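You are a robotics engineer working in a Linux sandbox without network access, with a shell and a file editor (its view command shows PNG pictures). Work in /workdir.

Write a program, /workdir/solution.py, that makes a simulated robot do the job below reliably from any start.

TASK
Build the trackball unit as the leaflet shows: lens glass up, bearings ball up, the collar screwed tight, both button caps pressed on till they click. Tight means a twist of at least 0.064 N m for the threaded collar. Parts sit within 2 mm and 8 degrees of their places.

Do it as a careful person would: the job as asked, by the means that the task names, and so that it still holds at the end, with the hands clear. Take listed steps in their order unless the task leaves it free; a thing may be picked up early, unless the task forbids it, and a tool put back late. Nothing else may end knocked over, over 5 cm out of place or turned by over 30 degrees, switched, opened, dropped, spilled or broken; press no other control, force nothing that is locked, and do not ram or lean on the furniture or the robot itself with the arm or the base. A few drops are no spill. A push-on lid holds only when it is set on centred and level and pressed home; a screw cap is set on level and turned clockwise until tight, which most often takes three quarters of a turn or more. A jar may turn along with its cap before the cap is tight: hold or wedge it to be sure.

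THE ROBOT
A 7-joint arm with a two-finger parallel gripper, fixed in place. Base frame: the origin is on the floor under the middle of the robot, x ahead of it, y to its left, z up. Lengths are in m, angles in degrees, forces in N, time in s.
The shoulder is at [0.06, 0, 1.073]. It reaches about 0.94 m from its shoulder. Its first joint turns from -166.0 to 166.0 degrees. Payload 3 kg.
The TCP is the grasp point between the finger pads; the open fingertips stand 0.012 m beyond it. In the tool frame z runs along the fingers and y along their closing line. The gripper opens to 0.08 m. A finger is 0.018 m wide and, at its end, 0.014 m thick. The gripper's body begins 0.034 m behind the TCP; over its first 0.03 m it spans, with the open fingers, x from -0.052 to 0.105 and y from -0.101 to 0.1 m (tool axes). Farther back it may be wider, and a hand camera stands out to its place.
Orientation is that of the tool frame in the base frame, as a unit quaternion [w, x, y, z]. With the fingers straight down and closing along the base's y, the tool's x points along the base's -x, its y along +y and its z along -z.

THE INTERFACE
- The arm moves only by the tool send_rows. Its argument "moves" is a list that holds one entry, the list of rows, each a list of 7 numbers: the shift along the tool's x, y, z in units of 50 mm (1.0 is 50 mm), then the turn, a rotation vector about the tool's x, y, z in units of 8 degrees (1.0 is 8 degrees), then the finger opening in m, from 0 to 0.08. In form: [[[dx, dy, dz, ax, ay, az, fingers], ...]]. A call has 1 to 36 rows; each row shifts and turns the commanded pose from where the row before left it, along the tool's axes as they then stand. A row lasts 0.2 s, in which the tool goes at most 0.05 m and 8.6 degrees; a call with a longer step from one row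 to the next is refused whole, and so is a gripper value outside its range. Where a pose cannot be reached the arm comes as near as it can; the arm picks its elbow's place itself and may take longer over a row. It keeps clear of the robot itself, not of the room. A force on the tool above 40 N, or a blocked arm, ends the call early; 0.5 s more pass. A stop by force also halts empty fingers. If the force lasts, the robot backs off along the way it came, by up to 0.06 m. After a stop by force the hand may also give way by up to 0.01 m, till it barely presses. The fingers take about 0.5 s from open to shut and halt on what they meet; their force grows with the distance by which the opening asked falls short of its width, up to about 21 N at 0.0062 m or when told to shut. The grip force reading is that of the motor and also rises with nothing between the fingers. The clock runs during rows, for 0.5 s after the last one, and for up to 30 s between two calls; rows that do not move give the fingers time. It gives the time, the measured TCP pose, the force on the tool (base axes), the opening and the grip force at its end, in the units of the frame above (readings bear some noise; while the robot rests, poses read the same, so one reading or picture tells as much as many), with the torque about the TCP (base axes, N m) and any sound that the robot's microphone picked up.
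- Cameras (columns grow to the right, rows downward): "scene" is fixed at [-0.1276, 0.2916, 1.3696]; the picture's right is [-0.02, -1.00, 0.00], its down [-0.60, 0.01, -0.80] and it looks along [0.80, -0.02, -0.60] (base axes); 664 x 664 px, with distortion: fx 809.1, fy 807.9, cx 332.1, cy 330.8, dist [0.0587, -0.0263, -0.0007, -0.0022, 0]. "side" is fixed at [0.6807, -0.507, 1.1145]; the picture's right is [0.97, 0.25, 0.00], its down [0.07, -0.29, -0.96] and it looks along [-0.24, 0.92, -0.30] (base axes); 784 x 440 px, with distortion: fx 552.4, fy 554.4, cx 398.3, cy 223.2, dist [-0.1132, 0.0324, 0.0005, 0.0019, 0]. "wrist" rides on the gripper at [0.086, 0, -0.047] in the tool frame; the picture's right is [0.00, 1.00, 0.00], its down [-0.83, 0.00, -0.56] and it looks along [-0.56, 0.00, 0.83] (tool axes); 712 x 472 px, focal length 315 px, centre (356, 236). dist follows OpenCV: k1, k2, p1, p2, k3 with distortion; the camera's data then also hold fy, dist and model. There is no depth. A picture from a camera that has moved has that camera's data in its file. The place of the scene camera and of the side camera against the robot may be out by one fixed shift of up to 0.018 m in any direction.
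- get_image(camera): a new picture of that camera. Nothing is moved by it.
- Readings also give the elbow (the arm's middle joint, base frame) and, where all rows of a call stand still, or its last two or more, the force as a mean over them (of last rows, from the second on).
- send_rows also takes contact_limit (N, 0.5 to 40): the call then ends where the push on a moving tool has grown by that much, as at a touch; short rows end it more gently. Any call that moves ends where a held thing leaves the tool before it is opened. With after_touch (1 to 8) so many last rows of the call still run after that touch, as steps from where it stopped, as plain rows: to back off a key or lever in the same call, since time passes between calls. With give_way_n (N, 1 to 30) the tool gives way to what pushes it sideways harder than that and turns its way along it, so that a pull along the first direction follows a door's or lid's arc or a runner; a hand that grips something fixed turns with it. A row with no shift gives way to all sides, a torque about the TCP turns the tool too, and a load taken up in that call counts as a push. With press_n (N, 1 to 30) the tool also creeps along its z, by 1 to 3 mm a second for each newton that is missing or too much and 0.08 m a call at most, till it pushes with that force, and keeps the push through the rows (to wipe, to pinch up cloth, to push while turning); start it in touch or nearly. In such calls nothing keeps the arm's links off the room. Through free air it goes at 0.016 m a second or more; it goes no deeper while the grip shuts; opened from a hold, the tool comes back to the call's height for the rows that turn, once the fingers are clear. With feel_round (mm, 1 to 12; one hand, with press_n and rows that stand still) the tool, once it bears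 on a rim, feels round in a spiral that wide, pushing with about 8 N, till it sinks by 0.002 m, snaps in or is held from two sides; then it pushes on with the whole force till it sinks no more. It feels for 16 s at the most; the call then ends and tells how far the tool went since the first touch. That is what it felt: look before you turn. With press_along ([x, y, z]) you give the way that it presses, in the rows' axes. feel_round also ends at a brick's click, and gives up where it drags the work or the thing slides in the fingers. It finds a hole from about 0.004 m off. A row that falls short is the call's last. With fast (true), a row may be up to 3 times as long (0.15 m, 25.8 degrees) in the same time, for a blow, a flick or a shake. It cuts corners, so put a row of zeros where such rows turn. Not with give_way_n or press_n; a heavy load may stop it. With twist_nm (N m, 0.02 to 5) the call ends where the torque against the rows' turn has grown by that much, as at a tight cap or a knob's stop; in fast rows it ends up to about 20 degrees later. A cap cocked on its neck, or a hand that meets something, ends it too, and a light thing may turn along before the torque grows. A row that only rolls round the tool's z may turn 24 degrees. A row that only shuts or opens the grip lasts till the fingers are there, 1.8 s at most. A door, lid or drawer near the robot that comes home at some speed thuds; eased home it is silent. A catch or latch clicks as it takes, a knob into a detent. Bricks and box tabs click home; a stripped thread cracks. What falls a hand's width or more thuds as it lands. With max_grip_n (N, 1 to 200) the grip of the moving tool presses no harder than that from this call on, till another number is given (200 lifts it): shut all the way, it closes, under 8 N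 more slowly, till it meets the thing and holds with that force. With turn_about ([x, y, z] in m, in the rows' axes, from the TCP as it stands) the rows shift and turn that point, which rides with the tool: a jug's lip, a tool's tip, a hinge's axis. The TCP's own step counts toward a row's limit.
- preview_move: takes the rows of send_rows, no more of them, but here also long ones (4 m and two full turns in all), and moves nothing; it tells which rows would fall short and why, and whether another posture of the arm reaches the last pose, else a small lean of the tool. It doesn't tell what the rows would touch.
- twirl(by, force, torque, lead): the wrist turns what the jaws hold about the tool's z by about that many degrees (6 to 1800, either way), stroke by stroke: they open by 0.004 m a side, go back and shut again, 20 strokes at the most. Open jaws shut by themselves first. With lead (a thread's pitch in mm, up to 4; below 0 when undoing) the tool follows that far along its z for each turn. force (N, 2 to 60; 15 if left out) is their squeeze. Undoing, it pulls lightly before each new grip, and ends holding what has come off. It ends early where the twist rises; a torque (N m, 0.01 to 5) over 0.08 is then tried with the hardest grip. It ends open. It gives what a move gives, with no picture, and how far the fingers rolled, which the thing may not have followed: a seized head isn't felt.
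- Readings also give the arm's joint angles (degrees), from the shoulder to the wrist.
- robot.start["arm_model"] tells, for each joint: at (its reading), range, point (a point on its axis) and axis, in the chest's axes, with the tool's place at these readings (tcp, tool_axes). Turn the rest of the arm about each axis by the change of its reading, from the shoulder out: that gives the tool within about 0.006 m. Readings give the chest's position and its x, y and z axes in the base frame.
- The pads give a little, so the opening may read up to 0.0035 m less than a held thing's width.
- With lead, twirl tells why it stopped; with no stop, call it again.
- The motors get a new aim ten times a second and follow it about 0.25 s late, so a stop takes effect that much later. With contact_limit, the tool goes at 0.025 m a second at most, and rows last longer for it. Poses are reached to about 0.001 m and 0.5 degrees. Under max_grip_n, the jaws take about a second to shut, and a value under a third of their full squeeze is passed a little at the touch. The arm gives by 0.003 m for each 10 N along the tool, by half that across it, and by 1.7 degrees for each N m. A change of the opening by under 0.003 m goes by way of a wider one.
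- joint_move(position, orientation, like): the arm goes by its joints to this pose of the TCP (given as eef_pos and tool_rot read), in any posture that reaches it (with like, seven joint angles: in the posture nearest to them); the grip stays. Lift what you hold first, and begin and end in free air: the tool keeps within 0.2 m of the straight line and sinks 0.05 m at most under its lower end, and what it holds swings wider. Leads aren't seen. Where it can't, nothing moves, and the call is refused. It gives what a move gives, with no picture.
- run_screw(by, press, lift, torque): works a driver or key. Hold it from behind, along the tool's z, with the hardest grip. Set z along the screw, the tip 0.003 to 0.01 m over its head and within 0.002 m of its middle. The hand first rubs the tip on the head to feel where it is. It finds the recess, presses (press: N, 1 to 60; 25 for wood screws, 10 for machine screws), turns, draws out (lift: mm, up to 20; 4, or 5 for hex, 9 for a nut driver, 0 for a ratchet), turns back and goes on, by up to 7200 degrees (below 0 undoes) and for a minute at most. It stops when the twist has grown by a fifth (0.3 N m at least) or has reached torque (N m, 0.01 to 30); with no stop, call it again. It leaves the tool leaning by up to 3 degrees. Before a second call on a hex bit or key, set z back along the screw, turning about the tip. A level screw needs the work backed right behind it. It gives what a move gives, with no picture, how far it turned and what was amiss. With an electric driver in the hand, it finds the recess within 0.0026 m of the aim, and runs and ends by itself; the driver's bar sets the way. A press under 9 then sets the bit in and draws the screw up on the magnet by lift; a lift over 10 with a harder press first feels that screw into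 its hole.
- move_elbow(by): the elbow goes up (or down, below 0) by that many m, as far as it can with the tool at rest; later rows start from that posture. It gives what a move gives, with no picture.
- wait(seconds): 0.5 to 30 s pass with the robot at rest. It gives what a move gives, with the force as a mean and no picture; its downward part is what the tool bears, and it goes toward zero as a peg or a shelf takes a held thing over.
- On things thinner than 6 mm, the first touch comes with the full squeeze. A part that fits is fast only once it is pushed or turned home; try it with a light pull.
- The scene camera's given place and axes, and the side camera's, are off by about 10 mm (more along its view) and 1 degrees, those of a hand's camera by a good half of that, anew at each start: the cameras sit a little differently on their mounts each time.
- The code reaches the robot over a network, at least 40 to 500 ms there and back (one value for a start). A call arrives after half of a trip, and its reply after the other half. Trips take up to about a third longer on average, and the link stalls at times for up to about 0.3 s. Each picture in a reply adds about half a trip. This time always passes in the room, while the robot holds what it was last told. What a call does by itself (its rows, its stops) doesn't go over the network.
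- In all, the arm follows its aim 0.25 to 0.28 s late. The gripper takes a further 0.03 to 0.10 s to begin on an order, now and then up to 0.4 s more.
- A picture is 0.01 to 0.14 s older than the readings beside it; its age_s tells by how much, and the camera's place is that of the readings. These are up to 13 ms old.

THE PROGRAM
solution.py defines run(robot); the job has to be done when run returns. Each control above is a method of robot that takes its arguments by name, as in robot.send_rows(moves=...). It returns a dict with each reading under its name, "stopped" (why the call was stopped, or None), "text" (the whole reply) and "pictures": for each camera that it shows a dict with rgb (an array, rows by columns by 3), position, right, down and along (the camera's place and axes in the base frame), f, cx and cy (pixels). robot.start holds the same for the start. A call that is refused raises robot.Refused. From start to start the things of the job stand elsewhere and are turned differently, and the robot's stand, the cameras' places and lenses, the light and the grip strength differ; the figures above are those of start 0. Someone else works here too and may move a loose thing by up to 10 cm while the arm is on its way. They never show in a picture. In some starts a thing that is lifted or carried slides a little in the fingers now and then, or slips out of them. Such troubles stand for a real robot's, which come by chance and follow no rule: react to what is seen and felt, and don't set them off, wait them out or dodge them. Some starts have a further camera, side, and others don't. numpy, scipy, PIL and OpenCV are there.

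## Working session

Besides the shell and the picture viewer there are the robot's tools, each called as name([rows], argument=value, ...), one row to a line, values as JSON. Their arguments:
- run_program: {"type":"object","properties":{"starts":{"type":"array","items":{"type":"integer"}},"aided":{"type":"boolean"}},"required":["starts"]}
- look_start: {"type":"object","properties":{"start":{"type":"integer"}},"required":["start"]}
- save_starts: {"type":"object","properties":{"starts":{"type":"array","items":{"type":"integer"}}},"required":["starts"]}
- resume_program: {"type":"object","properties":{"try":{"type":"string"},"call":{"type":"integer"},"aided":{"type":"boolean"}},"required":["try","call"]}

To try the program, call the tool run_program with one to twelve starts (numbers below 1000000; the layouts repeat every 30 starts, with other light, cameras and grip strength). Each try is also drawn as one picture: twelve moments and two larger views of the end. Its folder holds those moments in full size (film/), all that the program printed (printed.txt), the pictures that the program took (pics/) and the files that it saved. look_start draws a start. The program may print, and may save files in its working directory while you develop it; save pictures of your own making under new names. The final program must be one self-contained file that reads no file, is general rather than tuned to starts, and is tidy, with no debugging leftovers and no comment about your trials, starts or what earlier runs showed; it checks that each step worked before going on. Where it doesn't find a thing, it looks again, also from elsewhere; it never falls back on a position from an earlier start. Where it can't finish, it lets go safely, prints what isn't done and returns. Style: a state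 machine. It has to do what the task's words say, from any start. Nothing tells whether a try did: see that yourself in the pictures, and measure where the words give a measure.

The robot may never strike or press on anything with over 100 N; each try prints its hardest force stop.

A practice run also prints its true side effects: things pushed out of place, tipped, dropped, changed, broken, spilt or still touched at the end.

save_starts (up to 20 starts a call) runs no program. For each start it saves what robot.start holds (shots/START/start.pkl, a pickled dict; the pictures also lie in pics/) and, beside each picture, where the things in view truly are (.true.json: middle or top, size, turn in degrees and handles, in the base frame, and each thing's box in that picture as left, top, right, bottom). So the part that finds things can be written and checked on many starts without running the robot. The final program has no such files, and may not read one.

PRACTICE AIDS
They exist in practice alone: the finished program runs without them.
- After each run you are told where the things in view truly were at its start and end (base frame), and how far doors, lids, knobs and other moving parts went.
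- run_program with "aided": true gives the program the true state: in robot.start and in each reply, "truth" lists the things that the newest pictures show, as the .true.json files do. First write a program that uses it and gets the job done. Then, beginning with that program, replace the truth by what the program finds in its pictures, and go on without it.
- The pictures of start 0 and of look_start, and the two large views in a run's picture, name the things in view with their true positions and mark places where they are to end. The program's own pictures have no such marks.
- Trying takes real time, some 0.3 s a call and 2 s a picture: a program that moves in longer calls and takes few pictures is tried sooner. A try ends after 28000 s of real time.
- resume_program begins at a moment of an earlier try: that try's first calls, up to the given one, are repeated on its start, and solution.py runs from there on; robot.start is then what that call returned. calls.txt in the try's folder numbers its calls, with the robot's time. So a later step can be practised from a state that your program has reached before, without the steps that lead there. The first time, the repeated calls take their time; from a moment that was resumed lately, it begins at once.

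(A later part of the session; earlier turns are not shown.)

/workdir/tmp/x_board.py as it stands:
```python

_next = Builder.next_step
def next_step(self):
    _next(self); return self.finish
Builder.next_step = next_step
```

```bash
cd /workdir && cat src/30_find.py
```

```text
# ---------------------------------------------------------------- finding things

def work_heading(picture):
    """The direction in which a fixed camera sees the coloured parts, or None."""
    hue, purity, value = cv2.split(cv2.cvtColor(cv2.GaussianBlur(picture["rgb"], (3, 3), 0), cv2.COLOR_RGB2HSV))
    blue = (hue > 100) & (hue < 125) & (purity > 130) & (value > 45)
    red = ((hue < 4) | (hue > 172)) & (purity > 150) & (value > 70)
    orange = (hue > 6) & (hue < 16) & (purity > 160) & (value > 100)
    place, headings = 1000 * np.asarray(picture["position"]), []
    for rows, columns in map(np.nonzero, (blue, red, orange)):
        rays = np.c_[columns - picture["cx"], rows - picture["cy"], np.full(len(rows), picture["f"])]
        rays = rays @ np.array([picture["right"], picture["down"], picture["along"]])
        spots = place + rays * (NOMINAL_TABLE - place[2]) / np.minimum(rays[:, 2:], -1) - SHOULDER
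        spots = spots[abs(flat(spots) - 720) < 380]
        if len(spots) > 20:
            headings.append(np.median(bearing_of(spots.T)))
    return np.mean(headings) if headings else None


def commonest_colour(views):
    """The colour of the table: the bright grey that fills most of these pictures."""
    pixels = np.vstack([view.rgb[view.open_pixels()][::7] for view in views]).astype(float)
    counts = ndimage.gaussian_filter1d(np.bincount(pixels[:, 1].astype(int), minlength=256) * np.arange(256.0), 5)
    return np.median(pixels[abs(pixels[:, 1] - counts.argmax()) < 10], axis=0)


def find_leaflet(views, spots, table):
    """The leaflet's stand, from printed spots on its leaning face."""
    spots = spots[(spots[:, 2] > table + 25) & (spots[:, 2] < table + 270) & (flat(spots - SHOULDER) < 1300)]
    if len(spots) < 8:
        return None
    lean, best = LEAFLET_LEAN, np.zeros((0, 3))
    for turn in azimuth(np.median(spots, axis=0)) - 90 + np.arange(-60, 60.0):
        local = spots @ rot_z(turn) - lean * (spots[:, 2:] - table) * [0, 1, 0]
        alike = abs(local[:, None, 1] - local[None, :, 1]) < 3
        if alike.sum(1).max() > len(best):
            yaw, best = turn, local[alike[alike.sum(1).argmax()]]
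    if len(best) < 8:
        return None
    leaflet = Thing(LEAFLET, rot_z(yaw) @ [np.median(best[:, 0]), best[:, 1].mean(), table], rot_z(yaw))
    heights = np.arange(10, 150, 5.0)
    inside, outside = (np.vstack([np.c_[np.full_like(heights, side * x), lean * heights, heights] for side in (1, -1)])
                       for x in (208, 212))
    masks = [view.open_pixels() for view in views]

    def side_contrast(guess):
        total = 0
        for view, mask in zip(views, masks):
            a, b = view.project(guess.at(inside)), view.project(guess.at(outside))
            step = sample(view.colours[0], a) - sample(view.colours[0], b)
            total += (np.clip(step, -0.15, 0.15) * (sample(mask, a) * sample(mask, b) > 0.99)).sum()
        return total

    for shifts in (np.arange(-200, 200, 3), np.arange(-8, 9)):
        leaflet = max((leaflet.moved(shift * leaflet.R[:, 0]) for shift in shifts), key=side_contrast)
        leaflet = fit(views, leaflet, reaches=(5, 3))
    return leaflet


class TopView:
    """The pictures merged into one seen from straight above."""
    CELL = 3.0

    def __init__(self, views, middle, z, hidden_by):
        ticks = np.arange(-540, 540, self.CELL)
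        x, y = np.meshgrid(middle[0] + ticks, middle[1] + ticks)
        self.points = np.dstack([x, y, np.full_like(x, z)])
        layers = []
        for view in views:
            pixels = view.project(self.points)
            seen = sample(view.open_pixels(hidden_by), pixels) > 0.99
            layers.append(np.where(seen[..., None], sample(np.dstack(view.colours), pixels), np.inf))
        count = np.isfinite(layers).sum(0)
        median = np.take_along_axis(np.sort(layers, axis=0), count[None] // 2 % len(views), 0)[0]
        self.level, self.red, self.blue = np.where(count > 0, median, 0).transpose(2, 0, 1)

    @cached_property
    def bare_table(self):
        """Mask of the largest stretch that has the table's colour."""
        alike = (abs(self.level - 1) < 0.3) & (abs(self.red) < 0.07) & (abs(self.blue) < 0.07)
        labels = ndimage.label(ndimage.binary_opening(alike, iterations=3))[0]
        return ndimage.binary_closing(labels == np.bincount(labels.ravel())[1:].argmax() + 1, iterations=3)

    @cached_property
    def table_outline(self):
        return cv2.convexHull(self.points[self.bare_table][:, :2].astype(np.float32))

    def on_table(self, point):
        return cv2.pointPolygonTest(self.table_outline, (float(point[0]), float(point[1])), True) > -30

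    def rectangles(self, kind, floor):
        """Likely places of the foot, which is darker than the table, or the tray, which is paler."""
        grey = (abs(self.red) < 0.08) & (abs(self.blue) < 0.1)
        shade = np.log(np.clip(self.level, 0.6, 1.35))
        inside = np.where(grey & (self.level > 0.3), shade - 3 * self.blue if kind is TRAY else -shade, 0)
        outside = np.where(grey & (self.level > 0), inside, 0.25)
        ticks = np.arange(-44, 45) * self.CELL
        grid, found = np.dstack([*np.meshgrid(ticks, ticks), np.zeros((len(ticks),) * 2)]), []
        for yaw in range(0, 180, 3):
            local = (grid @ rot_z(yaw))[..., :2]
            beyond, sides = abs(local) - kind.half, []
            for axis, side in itertools.product((0, 1), (1, -1)):
                here = (beyond.argmax(2) == axis) & (side * local[..., axis] > 0)
                inner, outer = (here & (abs(beyond.max(2) - offset) < 6) for offset in (-9, 9))
                sides.append(cv2.filter2D(inside.astype(np.float32), -1, inner / inner.sum())
                             - cv2.filter2D(outside.astype(np.float32), -1, outer / outer.sum()))
            response = (np.mean(sides, axis=0) + 0.5 * np.min(sides, axis=0)) * (flat(self.points - SHOULDER) < 950)
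            cell = np.unravel_index(response.argmax(), response.shape)
            found.append((response[cell], resting(kind, self.points[cell], floor, rot_z(yaw))))
        return [thing for _, thing in sorted(found, key=lambda entry: -entry[0])[:4]]


def patches(mask):
    """The outer contours of the patches in a mask."""
    mask = cv2.morphologyEx(mask.astype(np.uint8), cv2.MORPH_CLOSE, np.ones((3, 3), np.uint8))
    contours, links = cv2.findContours(mask, cv2.RETR_CCOMP, cv2.CHAIN_APPROX_NONE)
    return [contour[:, 0] for k, contour in enumerate(contours) if links[0, k, 3] < 0 and len(contour) >= 10]


def lying(heading):
    """The axes of a round part that lies on its side with its top toward this heading."""
    return rot_z(heading) @ rot_y(90)


def hole_pattern_yaw(view, thing):
    """The yaw of the board or the carrier, from its two pin holes."""
    top = DISC_TOP if thing.kind is BOARD else thing.kind.height
    holes = np.vstack([circle(3.0 if thing.kind is BOARD else 1.0, top, at, 10) for at in PINS])
    yaws = np.arange(0, 360, 2.0)
    pixels = view.project(np.array([thing.p + holes @ rot_z(yaw).T for yaw in yaws]))
    if thing.kind is BOARD:
        return yaws[sample(view.colours[1], pixels).reshape(len(yaws), 2, -1).mean(2).min(1).argmax()]
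    pockets = np.vstack([circle(2.5, top, at, 7) for at in POCKETS])
    more = view.project(np.array([thing.p + pockets @ rot_z(yaw).T for yaw in yaws]))
    return yaws[(sample(view.colours[0], pixels).mean(1) + sample(view.colours[0], more).mean(1)).argmin()]


def round_postures(kind, place, floor):
    standing = [np.eye(3), rot_y(180)] if kind is COLLAR else [np.eye(3)]
    return [resting(kind, place, floor, axes) for axes in [*standing, *map(lying, range(0, 360, 45))]]


def centred(view, thing, pixel):
    """A thing slid on its level so that its outline is centred on this pixel."""
    shown = cv2.minAreaRect(view.project(thing.at(thing.kind.outline[0][0])).astype(np.float32))[0]
    return thing.moved(view.on_level(pixel, thing.middle[2]) - view.on_level(shown, thing.middle[2]))


def postures(view, kind, contour, floor):
    """Guesses of how a thing of this kind may rest where this patch shows."""
    centre = cv2.minAreaRect(contour)[0]
    upright = resting(kind, view.on_level(centre, floor + kind.height / 2), floor, np.eye(3))
    if kind in CAPS:
        level = floor + (11 if kind is WHITE_CAP else 7)
        spots = view.on_level(contour, level)
        across = bearing_of(np.linalg.svd(spots - spots.mean(0), full_matrices=False)[2][0]) + 90
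        return [resting(kind, view.on_level(centre, level), floor, rot_z(across)),
                centred(view, resting(kind, upright.p, floor, lying(across)), centre)]
    if kind in KEYED:
        upright = fit([view], centred(view, upright, centre), reaches=(4,))
        if kind is BOARD and not top_shows(view, upright):
            return [centred(view, end_for_end(upright), centre)]
        return [resting(kind, upright.p, floor, rot_z(hole_pattern_yaw(view, upright)))]
    if kind is BALL:
        return [upright]
    return [centred(view, guess, centre) for guess in round_postures(kind, upright.p, floor)]


def patch_match(view, thing, visible):
    """How well a thing's outline is filled by its colour and set off by another; None if it is hidden."""
    body = [thing.at(thing.kind.outline[0][0])]
    inside = view.cover(body)
    if not inside.any() or visible[inside].mean() < 0.6 or not sample(visible, view.project(thing.middle[None]))[0]:
        return None
    mask = view.mask_of(thing.kind)
    rim = view.cover(body, grow=5) & ~view.cover(body, grow=2) & visible
    return min(1, mask[inside & visible].mean() / 0.6) * (1 - mask[rim].sum() / max(rim.sum(), 1))


def sightings(view, kind, floor_under, hidden_by):
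    """The things of this kind that one picture seems to show."""
    visible = view.open_pixels(hidden_by)
    for contour in patches(view.mask_of(kind) & visible):
        floor = floor_under(kind, view, contour.mean(0))
        place = view.on_level(contour.mean(0), floor + kind.height / 2)
        expected = view.project(resting(kind, place, floor, np.eye(3)).at(kind.points)).astype(np.float32)
        share = cv2.contourArea(cv2.convexHull(contour)) / max(cv2.contourArea(cv2.convexHull(expected)), 1)
        if 0.3 < share < 2.2 and flat(place - SHOULDER) < 1000:
            thing = best_fit([view], postures(view, kind, contour, floor), reaches=(3, 2), hidden_by=hidden_by)
            thing.score *= patch_match(view, thing, visible) or 0
            if thing.score > 0.2:
                yield thing


def end_for_end(thing):
    length = 12 if thing.kind is BEARING else thing.kind.height
    return replace(thing, p=thing.at(UP * length), R=thing.R @ rot_y(180))


def top_shows(view, thing):
    """Whether the end that is taken for a part's top looks like it: a chip, glass, a steel ball or a closed side."""
    if thing.kind is BOARD:
        return sample(view.mask_of(BOARD), view.project(thing.at(circle(2, BOARD.height - 1)))).mean() < 0.6
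    if thing.kind in CAPS:
        socket = Thing(SOCKET, thing.at(UP * thing.kind.height), thing.R)
        shades = sample(view.colours[0], view.project(socket.at(box(np.arange(-3, 4), np.arange(-12, 13), (0,)))))
        return fit([view], socket, SLIGHTLY / 8, (2,)).score + shades.std() / max(shades.mean(), 0.1) < 0.46
    middle = view.project(thing.at(circle(1.3, 13)))
    return sample(glassy(*view.colours) if thing.kind is LENS else ~view.mask_of(BEARING), middle).mean() > 0.4


def top_vote(view, thing):
    """Positive where a picture shows that a part's top is at the end at which it is taken to be, else negative."""
    toward = view.camera()[0] - thing.middle
    facing = toward @ thing.R[:, 2] / np.linalg.norm(toward)
    if thing.kind is BEARING and abs(facing) < 0.5:
        top, bottom = (sample(view.colours[0], view.project(thing.at(sphere(1.4, z)))).std() for z in (14.2, -2.2))
        return 5 * (top - bottom) * (0.5 - abs(facing)) / (toward @ toward)
    shows = top_shows(view, thing if facing > 0 else end_for_end(thing))
    weight = max(abs(facing) - 0.3, 0) * (3 if thing.kind in CAPS and not shows else 1)
    return (weight if shows == (facing > 0) else -weight) / (toward @ toward)


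def right_way_up(views, thing, hidden_by):
    """A part whose ends have a like outline, turned end for end if the pictures show its top at the other end."""
    if thing.kind not in (BOARD, *SMALL, *CAPS):
        return thing
    ends = thing.at(np.outer((-2, min(14, thing.kind.height + 2)), UP))
    votes = [top_vote(view, thing) for view in views if sample(view.open_pixels(hidden_by), view.project(ends)).all()]
    return thing if sum(votes) >= 0 else end_for_end(thing)


def agreement(views, thing, hidden_by):
    """How well the better half of the pictures show a thing; None if none has it in sight."""
    matches = [(view, patch_match(view, thing, view.open_pixels(hidden_by))) for view in views]
    scores = sorted(match * fit([view], thing, reaches=(), hidden_by=hidden_by).score
                    for view, match in matches if match is not None)
    return np.mean(scores[-max(2, len(scores) // 2):]) * (1 if len(scores) > 1 else 0.75) if scores else None


def same_spot(thing, other):
    return flat(thing.middle - other.middle) < thing.kind.half.min() + 5


def find_parts(views, kind, floor_under, hidden_by, known=()):
    """The things of this kind that the pictures agree on, the surest first; known ones are looked for in place too."""
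    seen = sorted((thing for view in views for thing in sightings(view, kind, floor_under, hidden_by)),
                  key=lambda thing: -thing.score)
    clusters = [[thing] for thing in known]
    while seen:
        guesses = [thing for thing in seen if same_spot(thing, seen[0])]
        seen = [thing for thing in seen if thing not in guesses]
        if kind in SMALL:
            guesses = round_postures(kind, np.median([thing.middle for thing in guesses], axis=0), guesses[0].bottom)
        clusters.append(guesses)
    masks, fitted, found = [view.open_pixels(hidden_by) for view in views], [], []
    for guesses in clusters:
        showing = [view for view, mask in zip(views, masks) if patch_match(view, guesses[0], mask) is not None]
        leaning = abs(wrap(guesses[0].tilt, -45, 90)) > 1 and len(showing) > 1
        thing = best_fit(showing, guesses, ways=ANYHOW if leaning else ON_LEVEL, reaches=(3, 2, 2), hidden_by=hidden_by)
        fitted.append(replace(thing, score=agreement(showing, thing, hidden_by) or 0))
    for thing in sorted(fitted, key=lambda thing: -thing.score):
        if thing.score > 0.33 and not any(same_spot(thing, other) for other in found):
            found.append(right_way_up(views, thing, hidden_by))
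    return found


def crossings(views, kind, masks):
    """Points at which the rays to patches of a kind's colour meet."""
    centres = [[cv2.minAreaRect(patch)[0] for patch in sorted(patches(view.mask_of(kind) & mask), key=len)[-4:]]
               for view, mask in zip(views, masks)]
    pairs = [(views[i], views[j], np.array([a]), np.array([b]))
             for i, j in itertools.combinations(range(len(views)), 2) for a in centres[i] for b in centres[j]]
    if not pairs:
        return []
    points, misses, _ = triangulate(pairs, None)
    near = np.min([np.linalg.norm(points - view.camera()[0], axis=1) for view in views], axis=0) < 350
    return list(points[near & (abs(misses) < 12) & (abs(points[:, 2] - NOMINAL_TABLE - 40) < 42)])


def find_tumbled(views, kind, masked, hiding, likely):
    """A thing of this kind at any height and in any posture, or None; for parts that have fallen.

    It is looked for where its colour shows and at the likely points, but not on the masked bodies.
    hiding(view, thing) tells what may stand before it.
    """
    masks = [view.open_pixels(masked) for view in views]
    leans = [(0, 0), (0, 180), *itertools.product(range(0, 360, 45), (25, 55, 90))]
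    spins = range(0, 180, 30) if kind in CAPS else range(0, 360, 20) if kind in KEYED else (0,)
    attitudes = [rot_z(heading) @ rot_y(lean) @ rot_z(spin) for heading, lean in leans for spin in spins]

    def filled(thing):
        return sum(patch_match(view, thing, mask) or 0 for view, mask in zip(views, masks))

    def placed(point, axes):
        return Thing(kind, point - axes[:, 2] * kind.height / 2, axes)

    best = None
    points = [*crossings(views, kind, masks), *likely]
    for point in sorted(points, key=lambda point: -filled(placed(point, np.eye(3))))[:3]:
        hidden_by = partial(hiding, thing=placed(point, np.eye(3)))
        guesses = [placed(point, axes) for axes in attitudes]
        if kind is BOARD:   # its rim looks the same from either side
            guesses = [guess for guess in guesses if sum(top_vote(view, guess) for view in views) >= 0]
        guesses = sorted(guesses, key=lambda guess: -fit(views, guess, UPRIGHT, (6,), hidden_by).score)[:8]
        thing = best_fit(views, guesses, ways=ANYHOW, reaches=(8, 5, 3, 2, 2), hidden_by=hidden_by)
        thing.score = agreement(views, thing, hidden_by) or 0
        if thing.score > (best.score if best else 0.45):
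            best = right_way_up(views, thing, hidden_by)
    return best
```

```bash
cd /workdir && EXP=tmp/x_board.py python3 mk.py 061_start189 46
```

```text
1703935
```

resume_program(try="061_start189", call=46)

```text
start 189: the program ran to its end; ended at 1078 s after 201 calls; force stops 0; side effects: none; picture: runs/063_start189/film.png
truly, at the start (base frame, m): weighted foot middle [0.641, 0.048, 0.757], turned 146.0 degrees; blue sensor board middle [0.768, 0.27, 0.755], turned -70.0 degrees; bearing carrier middle [0.614, 0.181, 0.747], turned -77.0 degrees; lens barrel middle [0.587, 0.25, 0.747], turned -11.0 degrees; ball bearing unit middle [0.719, 0.359, 0.748], turned -150.0 degrees; ball bearing unit middle [0.65, -0.086, 0.748], turned 13.0 degrees; ball bearing unit middle [0.664, -0.042, 0.748], turned 114.0 degrees; red ball middle [0.633, 0.312, 0.757], turned -91.0 degrees; threaded collar middle [0.726, -0.147, 0.766], turned -11.0 degrees; button cap middle [0.792, -0.252, 0.746], turned 14.0 degrees; button cap middle [0.794, 0.055, 0.746], turned 174.0 degrees
truly, at the end (base frame, m): weighted foot middle [0.641, 0.048, 0.757], turned 146.0 degrees; blue sensor board middle [0.749, 0.228, 0.746], turned 160.0 degrees; bearing carrier middle [0.614, 0.181, 0.747], turned -77.0 degrees; lens barrel middle [0.587, 0.25, 0.747], turned -11.0 degrees; ball bearing unit middle [0.719, 0.359, 0.748], turned -150.0 degrees; ball bearing unit middle [0.65, -0.086, 0.748], turned 13.0 degrees; ball bearing unit middle [0.664, -0.042, 0.748], turned 114.0 degrees; red ball middle [0.633, 0.312, 0.757], turned -91.0 degrees; threaded collar middle [0.726, -0.147, 0.766], turned -11.0 degrees; button cap middle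 [0.792, -0.252, 0.746], turned 14.0 degrees; button cap middle [0.794, 0.055, 0.746], turned 174.0 degrees; small parts tray middle [0.773, 0.239, 0.746], turned -85.0 degrees; leaflet middle [0.957, 0.026, 0.873], turned -91.0 degrees
Not fitted: board, carrier, lens, bearing, bearing, bearing, ball, collar, orange cap, white cap
```

```bash
cd /workdir; cut -c1-200 runs/063_start189/dev.log | head -70; sed -n 1,60p runs/063_start189/calls.log | cut -c1-260
```

```text
46 find_part:board0 >> t=137.6 real=0 cpu=0
50 find_part:board0 target [(np.float64(0.8161180709714051), np.float64(180.0))]
50 find_part:board0 >> t=145.5 real=5 cpu=2
56 find_part:board0 target [(np.float64(0.9516870413915188), np.float64(180.0))]
56 pick:board0 >> t=159.3 real=14 cpu=5
63 find_part:board0 >> t=188.3 real=31 cpu=13
69 find_part:board0 target [(np.float64(0.8813877365402438), np.float64(180.0))]
69 pick:board0 >> t=200.4 real=41 cpu=17
76 find_part:board0 >> t=251.2 real=154 cpu=115
82 find_part:board0 target [(np.float64(0.9055182939662052), np.float64(180.0))]
82 pick:board0 >> t=263.4 real=163 cpu=119
89 find_part:board0 >> t=314.3 real=289 cpu=230
95 find_part:board0 target [(np.float64(0.7872418779415286), np.float64(180.0))]
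95 pick:board0 >> t=326.5 real=303 cpu=239
102 find_part:board0 >> t=377.8 real=416 cpu=337
108 find_part:board0 target [(np.float64(0.8276162043462323), np.float64(180.0))]
108 pick:board0 >> t=389.9 real=424 cpu=340
115 find_part:board0 >> t=441.0 real=548 cpu=450
121 find_part:board0 target [(np.float64(0.8000726469371466), np.float64(180.0))]
121 pick:board0 >> t=453.2 real=556 cpu=453
128 find_part:board0 >> t=504.2 real=665 cpu=547
134 find_part:board0 target [(np.float64(0.8548756031988958), np.float64(180.0))]
134 pick:board0 >> t=516.3 real=674 cpu=550
141 find_part:board0 >> t=567.5 real=784 cpu=646
147 find_part:board0 target [(np.float64(0.9610689437497779), np.float64(180.0))]
147 pick:board0 >> t=579.6 real=792 cpu=650
154 find_part:board0 >> t=630.9 real=900 cpu=743
160 find_part:board0 target [(np.float64(0.91030188940036), np.float64(180.0))]
160 pick:board0 >> t=642.9 real=907 cpu=745
167 find_part:board0 >> t=693.8 real=1008 cpu=829
173 find_part:board0 target [(np.float64(0.9391351502631159), np.float64(180.0))]
173 pick:board0 >> t=705.9 real=1017 cpu=832
180 find_part:board0 >> t=756.9 real=1118 cpu=920
186 find_part:board0 target [(np.float64(0.8887996802950547), np.float64(180.0))]
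186 pick:board0 >> t=769.1 real=1126 cpu=923
193 find_part:board0 >> t=820.2 real=1233 cpu=1015
199 find_part:board0 target [(np.float64(0.9160248811882312), np.float64(180.0))]
199 pick:board0 >> t=832.4 real=1241 cpu=1019
206 find_part:board0 >> t=883.4 real=1345 cpu=1108
212 find_part:board0 target [(np.float64(0.9455798058435908), np.float64(180.0))]
212 pick:board0 >> t=895.4 real=1354 cpu=1112
219 find_part:board0 >> t=946.6 real=1464 cpu=1206
225 find_part:board0 target [(np.float64(0.9668852778688686), np.float64(180.0))]
225 pick:board0 >> t=958.6 real=1473 cpu=1210
232 find_part:board0 >> t=1009.5 real=1589 cpu=1313
238 find_part:board0 target [(np.float64(0.9510357006754506), np.float64(180.0))]
238 pick:board0 >> t=1021.6 real=1598 cpu=1316
245 give_up:board0 >> t=1073.0 real=1694 cpu=1398
247 give_up:board0 END real=1695
47 find_part:board0 10 {} 140.5 [691.1, 186.3, 843.1] [0.2, 0.0, -0.1] [0.02, 0.02, 0.03] 0.0081 0.0 j [1, -1, 42] ['mean force: [0.05, 0.32, -0.08]']
49 find_part:board0 18 {} 145.5 [686.1, 167.1, 842.5] [0.4, -0.5, 0.4] [0.0, 0.03, -0.03] 0.0081 0.0 j [16, -15, 42] ['mean force: [0.04, 0.26, -0.2]']
51 find_part:board0 7 {} 149.5 [683.0, 166.4, 843.9] [0.0, -0.7, -0.2] [0.0, 0.03, -0.02] 0.0081 0.1 j [17, -14, 42] ['mean force: [-0.03, -0.07, 0.35]']
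53 find_part:board0 18 {} 154.5 [695.4, 155.4, 843.4] [-0.4, -0.6, -0.2] [0.0, 0.0, 0.0] 0.0081 0.0 j [32, -30, 46] ['mean force: [0.11, 0.15, 0.09]']
55 find_part:board0 18 {} 159.3 [707.2, 166.7, 842.9] [0.3, -0.4, 0.3] [0.0, 0.02, 0.0] 0.0081 0.0 j [47, -44, 53] ['mean force: [0.11, 0.0, 0.38]']
57 pick:board0 25 {} 176.1 [695.0, 166.3, 809.8] [0.6, -0.3, -0.6] [0.0, 0.0, -0.01] 0.0081 0.0 j [18, -18, 40] ['mean force: [-0.13, -0.43, 0.05]']
58 pick:board0 10 {'contact_limit': 6} 178.8 [695.5, 166.1, 773.7] [-0.3, -0.1, -0.1] [-0.01, -0.01, 0.0] 0.0081 0.0 j [17, -20, 38] ['mean force: [0.01, 0.12, 0.0]']
59 pick:board0 1 {} 180.0 [695.5, 166.1, 773.8] [-0.2, 0.5, -0.4] [-0.04, -0.01, 0.01] 0.0 0.0 j [17, -20, 38] ['mean force: [0.07, 0.06, 0.08]']
60 pick:board0 8 {'contact_limit': 2} 182.3 [695.3, 167.1, 761.3] [-0.4, -0.2, 0.2] [0.04, 0.05, -0.04] 0.0 0.3 j [16, -20, 37] ["stopped in row 8: the force on the tool changed by as much as was asked; the commanded pose now lies on the row's line, as far alo
61 pick:board0 10 {'press_n': 3} 185.1 [720.6, 181.5, 760.9] [-1.5, -1.5, 3.8] [-0.03, 0.03, -0.02] 0.0001 0.5 j [16, -19, 41] []
62 pick:board0 6 {} 187.0 [721.5, 181.9, 790.6] [-0.7, -0.1, 0.9] [0.03, -0.01, 0.0] 0.0 0.0 j [17, -19, 42] ['mean force: [-0.08, 0.09, -0.01]']
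63 pick:board0 1 {} 188.3 [721.5, 181.9, 790.5] [0.2, 0.5, 0.2] [0.03, 0.02, -0.01] 0.0601 0.0 j [17, -19, 42] ['mean force: [-0.08, 0.12, 0.02]']
64 find_part:board0 7 {} 190.5 [709.0, 180.9, 843.7] [0.2, 0.2, 0.1] [0.01, 0.0, -0.02] 0.0601 0.1 j [19, -17, 45] ['mean force: [-0.3, -0.07, 0.17]']
66 find_part:board0 18 {} 195.4 [724.9, 168.0, 843.9] [0.1, -0.9, -0.3] [-0.03, -0.04, 0.01] 0.0601 0.1 j [34, -32, 51] ['mean force: [-0.02, -0.27, -0.03]']
68 find_part:board0 18 {} 200.4 [734.9, 185.0, 843.6] [-0.1, -1.1, -0.3] [0.05, -0.02, -0.01] 0.0601 0.0 j [47, -46, 57] ['mean force: [0.04, -0.05, -0.05]']
70 pick:board0 27 {} 236.9 [714.0, 177.9, 811.0] [-0.2, 0.8, -0.4] [0.0, 0.03, 0.02] 0.0601 0.0 j [16, -16, 43] ['mean force: [0.18, 0.03, -0.01]']
71 pick:board0 10 {'contact_limit': 6} 239.6 [713.9, 178.3, 774.2] [-0.1, -0.1, 0.1] [0.0, 0.0, 0.02] 0.0601 0.0 j [15, -17, 40] ['mean force: [0.0, 0.17, 0.26]']
72 pick:board0 1 {} 243.1 [713.9, 178.2, 774.4] [-0.7, -1.0, 0.6] [0.02, 0.02, -0.03] 0.0 0.1 j [15, -17, 40] ['mean force: [-0.11, 0.08, 0.02]']
73 pick:board0 8 {'contact_limit': 2} 245.4 [713.8, 178.4, 761.1] [0.0, 0.7, 0.8] [-0.02, 0.0, 0.02] 0.0 0.1 j [16, -19, 39] ["stopped in row 8: the force on the tool changed by as much as was asked; the commanded pose now lies on the row's line, as far along 
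74 pick:board0 10 {'press_n': 3} 248.2 [743.6, 177.7, 761.0] [-1.8, 0.8, 2.7] [-0.01, 0.01, -0.02] 0.0 0.1 j [16, -18, 43] []
75 pick:board0 6 {} 250.1 [743.6, 179.2, 791.1] [0.1, 0.1, 0.9] [0.01, 0.04, 0.01] 0.0 0.0 j [16, -18, 45] ['mean force: [0.11, -0.12, 0.04]']
76 pick:board0 1 {} 251.2 [743.6, 179.2, 791.1] [-0.4, 0.4, -0.6] [-0.03, 0.03, 0.01] 0.0602 0.0 j [16, -18, 45] ['mean force: [0.07, 0.01, 0.2]']
77 find_part:board0 7 {} 253.4 [734.7, 175.7, 842.6] [0.8, -0.6, -1.5] [-0.05, -0.01, -0.01] 0.0602 0.0 j [17, -16, 49] ['mean force: [-0.23, -0.13, 0.36]']
79 find_part:board0 18 {} 258.4 [746.7, 163.7, 843.6] [-0.5, 0.8, 0.1] [-0.02, -0.01, -0.01] 0.0602 0.0 j [32, -30, 52] ['mean force: [-0.18, -0.18, 0.05]']
81 find_part:board0 18 {} 263.4 [755.8, 181.1, 843.7] [0.7, -0.5, -0.5] [0.01, 0.01, 0.02] 0.0602 0.1 j [45, -44, 59] ['mean force: [-0.08, -0.17, -0.17]']
83 pick:board0 27 {} 299.9 [733.3, 177.3, 808.4] [-0.1, -0.4, 0.0] [-0.02, 0.0, -0.01] 0.0602 0.1 j [16, -16, 45] ['mean force: [0.09, -0.08, -0.19]']
84 pick:board0 10 {'contact_limit': 6} 302.7 [733.7, 178.3, 773.0] [0.8, -1.1, 0.7] [0.03, 0.01, -0.02] 0.0602 0.1 j [15, -17, 42] ['mean force: [0.06, 0.06, 0.01]']
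85 pick:board0 1 {} 306.2 [732.9, 177.3, 772.9] [-0.1, 0.0, 0.3] [-0.02, 0.01, -0.01] 0.0008 0.1 j [15, -17, 42] ['mean force: [0.14, 0.04, 0.05]']
86 pick:board0 7 {'contact_limit': 2} 308.4 [733.2, 178.5, 761.3] [0.1, 0.0, 0.1] [0.01, 0.02, -0.02] 0.0008 0.0 j [14, -17, 42] ["stopped in row 7: the force on the tool changed by as much as was asked; the commanded pose now lies on the row's line, as far al
87 pick:board0 10 {'press_n': 3} 311.1 [763.6, 177.8, 761.0] [-1.3, -1.4, 3.2] [-0.01, 0.05, 0.01] 0.0008 0.2 j [14, -16, 46] []
88 pick:board0 6 {} 313.0 [764.4, 178.2, 790.3] [-1.4, -0.1, -0.6] [0.01, 0.01, 0.02] 0.0008 0.1 j [15, -16, 48] ['mean force: [-0.1, -0.01, -0.11]']
89 pick:board0 1 {} 314.3 [764.3, 178.2, 790.2] [-0.4, -0.5, -1.1] [0.03, -0.01, 0.01] 0.0597 0.1 j [15, -16, 48] ['mean force: [-0.08, -0.01, -0.15]']
90 find_part:board0 7 {} 316.6 [751.8, 175.9, 844.4] [0.4, -0.6, -0.1] [0.0, -0.03, 0.0] 0.0597 0.1 j [16, -14, 50] ['mean force: [-0.18, -0.3, 0.36]']
92 find_part:board0 18 {} 321.6 [767.9, 164.2, 842.7] [0.1, -0.8, -0.1] [0.0, -0.02, 0.0] 0.0597 0.1 j [30, -28, 55] ['mean force: [0.14, 0.12, -0.05]']
94 find_part:board0 18 {} 326.5 [775.2, 181.4, 843.1] [-0.7, -0.6, 0.0] [0.02, -0.01, 0.02] 0.0597 0.0 j [43, -42, 61] ['mean force: [-0.04, 0.14, -0.25]']
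96 pick:board0 27 {} 362.9 [748.6, 177.2, 810.1] [-0.8, 0.8, 0.8] [0.0, -0.01, 0.03] 0.0597 0.1 j [14, -15, 47] ['mean force: [-0.13, 0.14, 0.01]']
97 pick:board0 10 {'contact_limit': 6} 365.7 [749.5, 177.3, 773.4] [-0.1, -0.3, -0.8] [-0.02, 0.0, 0.03] 0.0597 0.1 j [14, -15, 45] ['mean force: [0.22, 0.05, -0.26]']
98 pick:board0 1 {} 369.4 [749.5, 177.3, 773.4] [0.0, 1.0, -0.5] [-0.02, 0.02, 0.0] 0.0 34.8 j [14, -15, 45] ['mean force: [0.01, 0.01, 0.06]']
99 pick:board0 8 {'contact_limit': 2} 371.8 [749.3, 177.0, 761.2] [0.4, 0.5, 0.1] [-0.02, 0.0, -0.01] 0.0 35.3 j [13, -16, 44] ["stopped in row 8: the force on the tool changed by as much as was asked; the commanded pose now lies on the row's line, as far alon
100 pick:board0 10 {'press_n': 3} 374.5 [779.0, 176.1, 761.0] [-1.9, -0.3, 2.5] [0.04, 0.01, 0.04] 0.0 34.8 j [13, -15, 49] []
101 pick:board0 6 {} 376.5 [777.7, 177.1, 789.8] [-1.0, 0.2, -0.3] [-0.04, -0.02, 0.0] 0.0 33.9 j [13, -14, 50] ['mean force: [0.4, -0.32, 0.45]']
102 pick:board0 1 {} 377.8 [777.7, 177.0, 789.7] [0.3, -0.5, 0.3] [-0.03, -0.01, -0.03] 0.0602 0.0 j [13, -14, 50] ['mean force: [-0.27, 0.18, 0.04]']
103 find_part:board0 7 {} 380.0 [767.5, 175.2, 843.0] [-0.2, 0.3, -0.4] [0.02, 0.01, -0.01] 0.0602 0.0 j [14, -13, 52] ['mean force: [0.04, -0.08, 0.14]']
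105 find_part:board0 18 {} 384.9 [785.6, 164.4, 842.8] [0.6, 0.1, -0.2] [-0.04, 0.01, -0.02] 0.0602 0.0 j [28, -27, 58] ['mean force: [0.01, 0.11, 0.33]']
107 find_part:board0 18 {} 389.9 [791.8, 183.0, 842.4] [-0.2, 0.3, 0.0] [0.03, 0.01, -0.02] 0.0602 0.1 j [41, -41, 63] ['mean force: [-0.07, 0.11, 0.0]']
109 pick:board0 27 {} 426.3 [764.2, 177.3, 810.3] [-0.7, -0.3, 0.1] [0.03, 0.01, -0.01] 0.0602 0.0 j [12, -12, 49] ['mean force: [0.01, 0.22, 0.22]']
110 pick:board0 10 {'contact_limit': 6} 429.1 [764.7, 177.1, 773.4] [0.3, 0.1, -0.2] [0.02, -0.03, -0.01] 0.0602 0.1 j [12, -13, 47] ['mean force: [-0.07, 0.0, -0.22]']
111 pick:board0 1 {} 432.8 [764.7, 177.1, 773.6] [-0.2, -0.4, 0.2] [-0.01, -0.02, 0.01] 0.0 24.2 j [12, -13, 47] ['mean force: [-0.05, -0.04, -0.05]']
112 pick:board0 7 {'contact_limit': 2} 435.0 [765.2, 175.3, 761.3] [-0.1, -1.0, 0.3] [0.01, -0.02, -0.01] 0.0 24.1 j [12, -13, 46] ["stopped in row 7: the force on the tool changed by as much as was asked; the commanded pose now lies on the row's line, as far 
113 pick:board0 10 {'press_n': 3} 437.8 [780.4, 201.6, 760.8] [-1.7, -1.9, 3.8] [-0.08, 0.05, 0.01] 0.0 24.3 j [11, -13, 50] []
114 pick:board0 6 {} 439.7 [779.9, 200.5, 790.0] [-0.6, -0.1, 0.1] [-0.02, 0.0, 0.02] 0.0 24.3 j [12, -12, 51] ['mean force: [-0.04, 0.04, -0.03]']
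115 pick:board0 1 {} 441.0 [779.8, 200.4, 789.9] [0.6, 0.1, 0.3] [0.02, 0.02, 0.03] 0.0604 0.1 j [12, -12, 51] ['mean force: [-0.2, -0.14, -0.15]']
116 find_part:board0 7 {} 443.3 [767.7, 200.7, 842.5] [-0.5, 0.8, -0.8] [0.02, 0.01, 0.0] 0.0604 0.0 j [12, -12, 53] ['mean force: [-0.23, 0.0, 0.29]']
118 find_part:board0 18 {} 448.2 [786.0, 191.9, 844.1] [-0.2, 0.4, -0.1] [0.01, 0.04, -0.01] 0.0604 0.0 j [26, -26, 58] ['mean force: [0.06, -0.08, -0.11]']
120 find_part:board0 18 {} 453.2 [791.7, 206.3, 843.7] [0.7, 0.6, -0.3] [-0.02, 0.0, 0.0] 0.0604 0.1 j [40, -39, 64] ['mean force: [0.08, 0.07, -0.03]']
122 pick:board0 27 {} 489.7 [770.2, 188.7, 810.0] [0.2, 0.1, -0.1] [0.04, 0.02, 0.01] 0.0604 0.1 j [11, -11, 50] ['mean force: [-0.28, -0.27, 0.01]']
123 pick:board0 10 {'contact_limit': 6} 492.4 [769.8, 189.5, 772.1] [0.8, -0.2, -0.3] [0.0, 0.04, 0.03] 0.0604 0.2 j [10, -12, 47] ['mean force: [-0.14, 0.23, -0.31]']
124 pick:board0 1 {} 495.9 [769.8, 189.5, 772.2] [-0.2, 0.3, 0.2] [-0.02, 0.01, 0.01] 0.0009 0.1 j [10, -12, 47] ['mean force: [0.1, 0.14, 0.01]']
125 pick:board0 7 {'contact_limit': 2} 498.2 [770.3, 189.0, 761.0] [0.5, 0.1, -0.6] [-0.01, 0.03, -0.04] 0.0 35.0 j [10, -12, 47] ["stopped in row 7: the force on the tool changed by as much as was asked; the commanded pose now lies on the row's line, as far a
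126 pick:board0 10 {'press_n': 3} 501.0 [770.8, 218.6, 761.0] [0.4, -0.7, 1.8] [-0.05, 0.05, -0.02] 0.0 34.9 j [10, -12, 48] []
```

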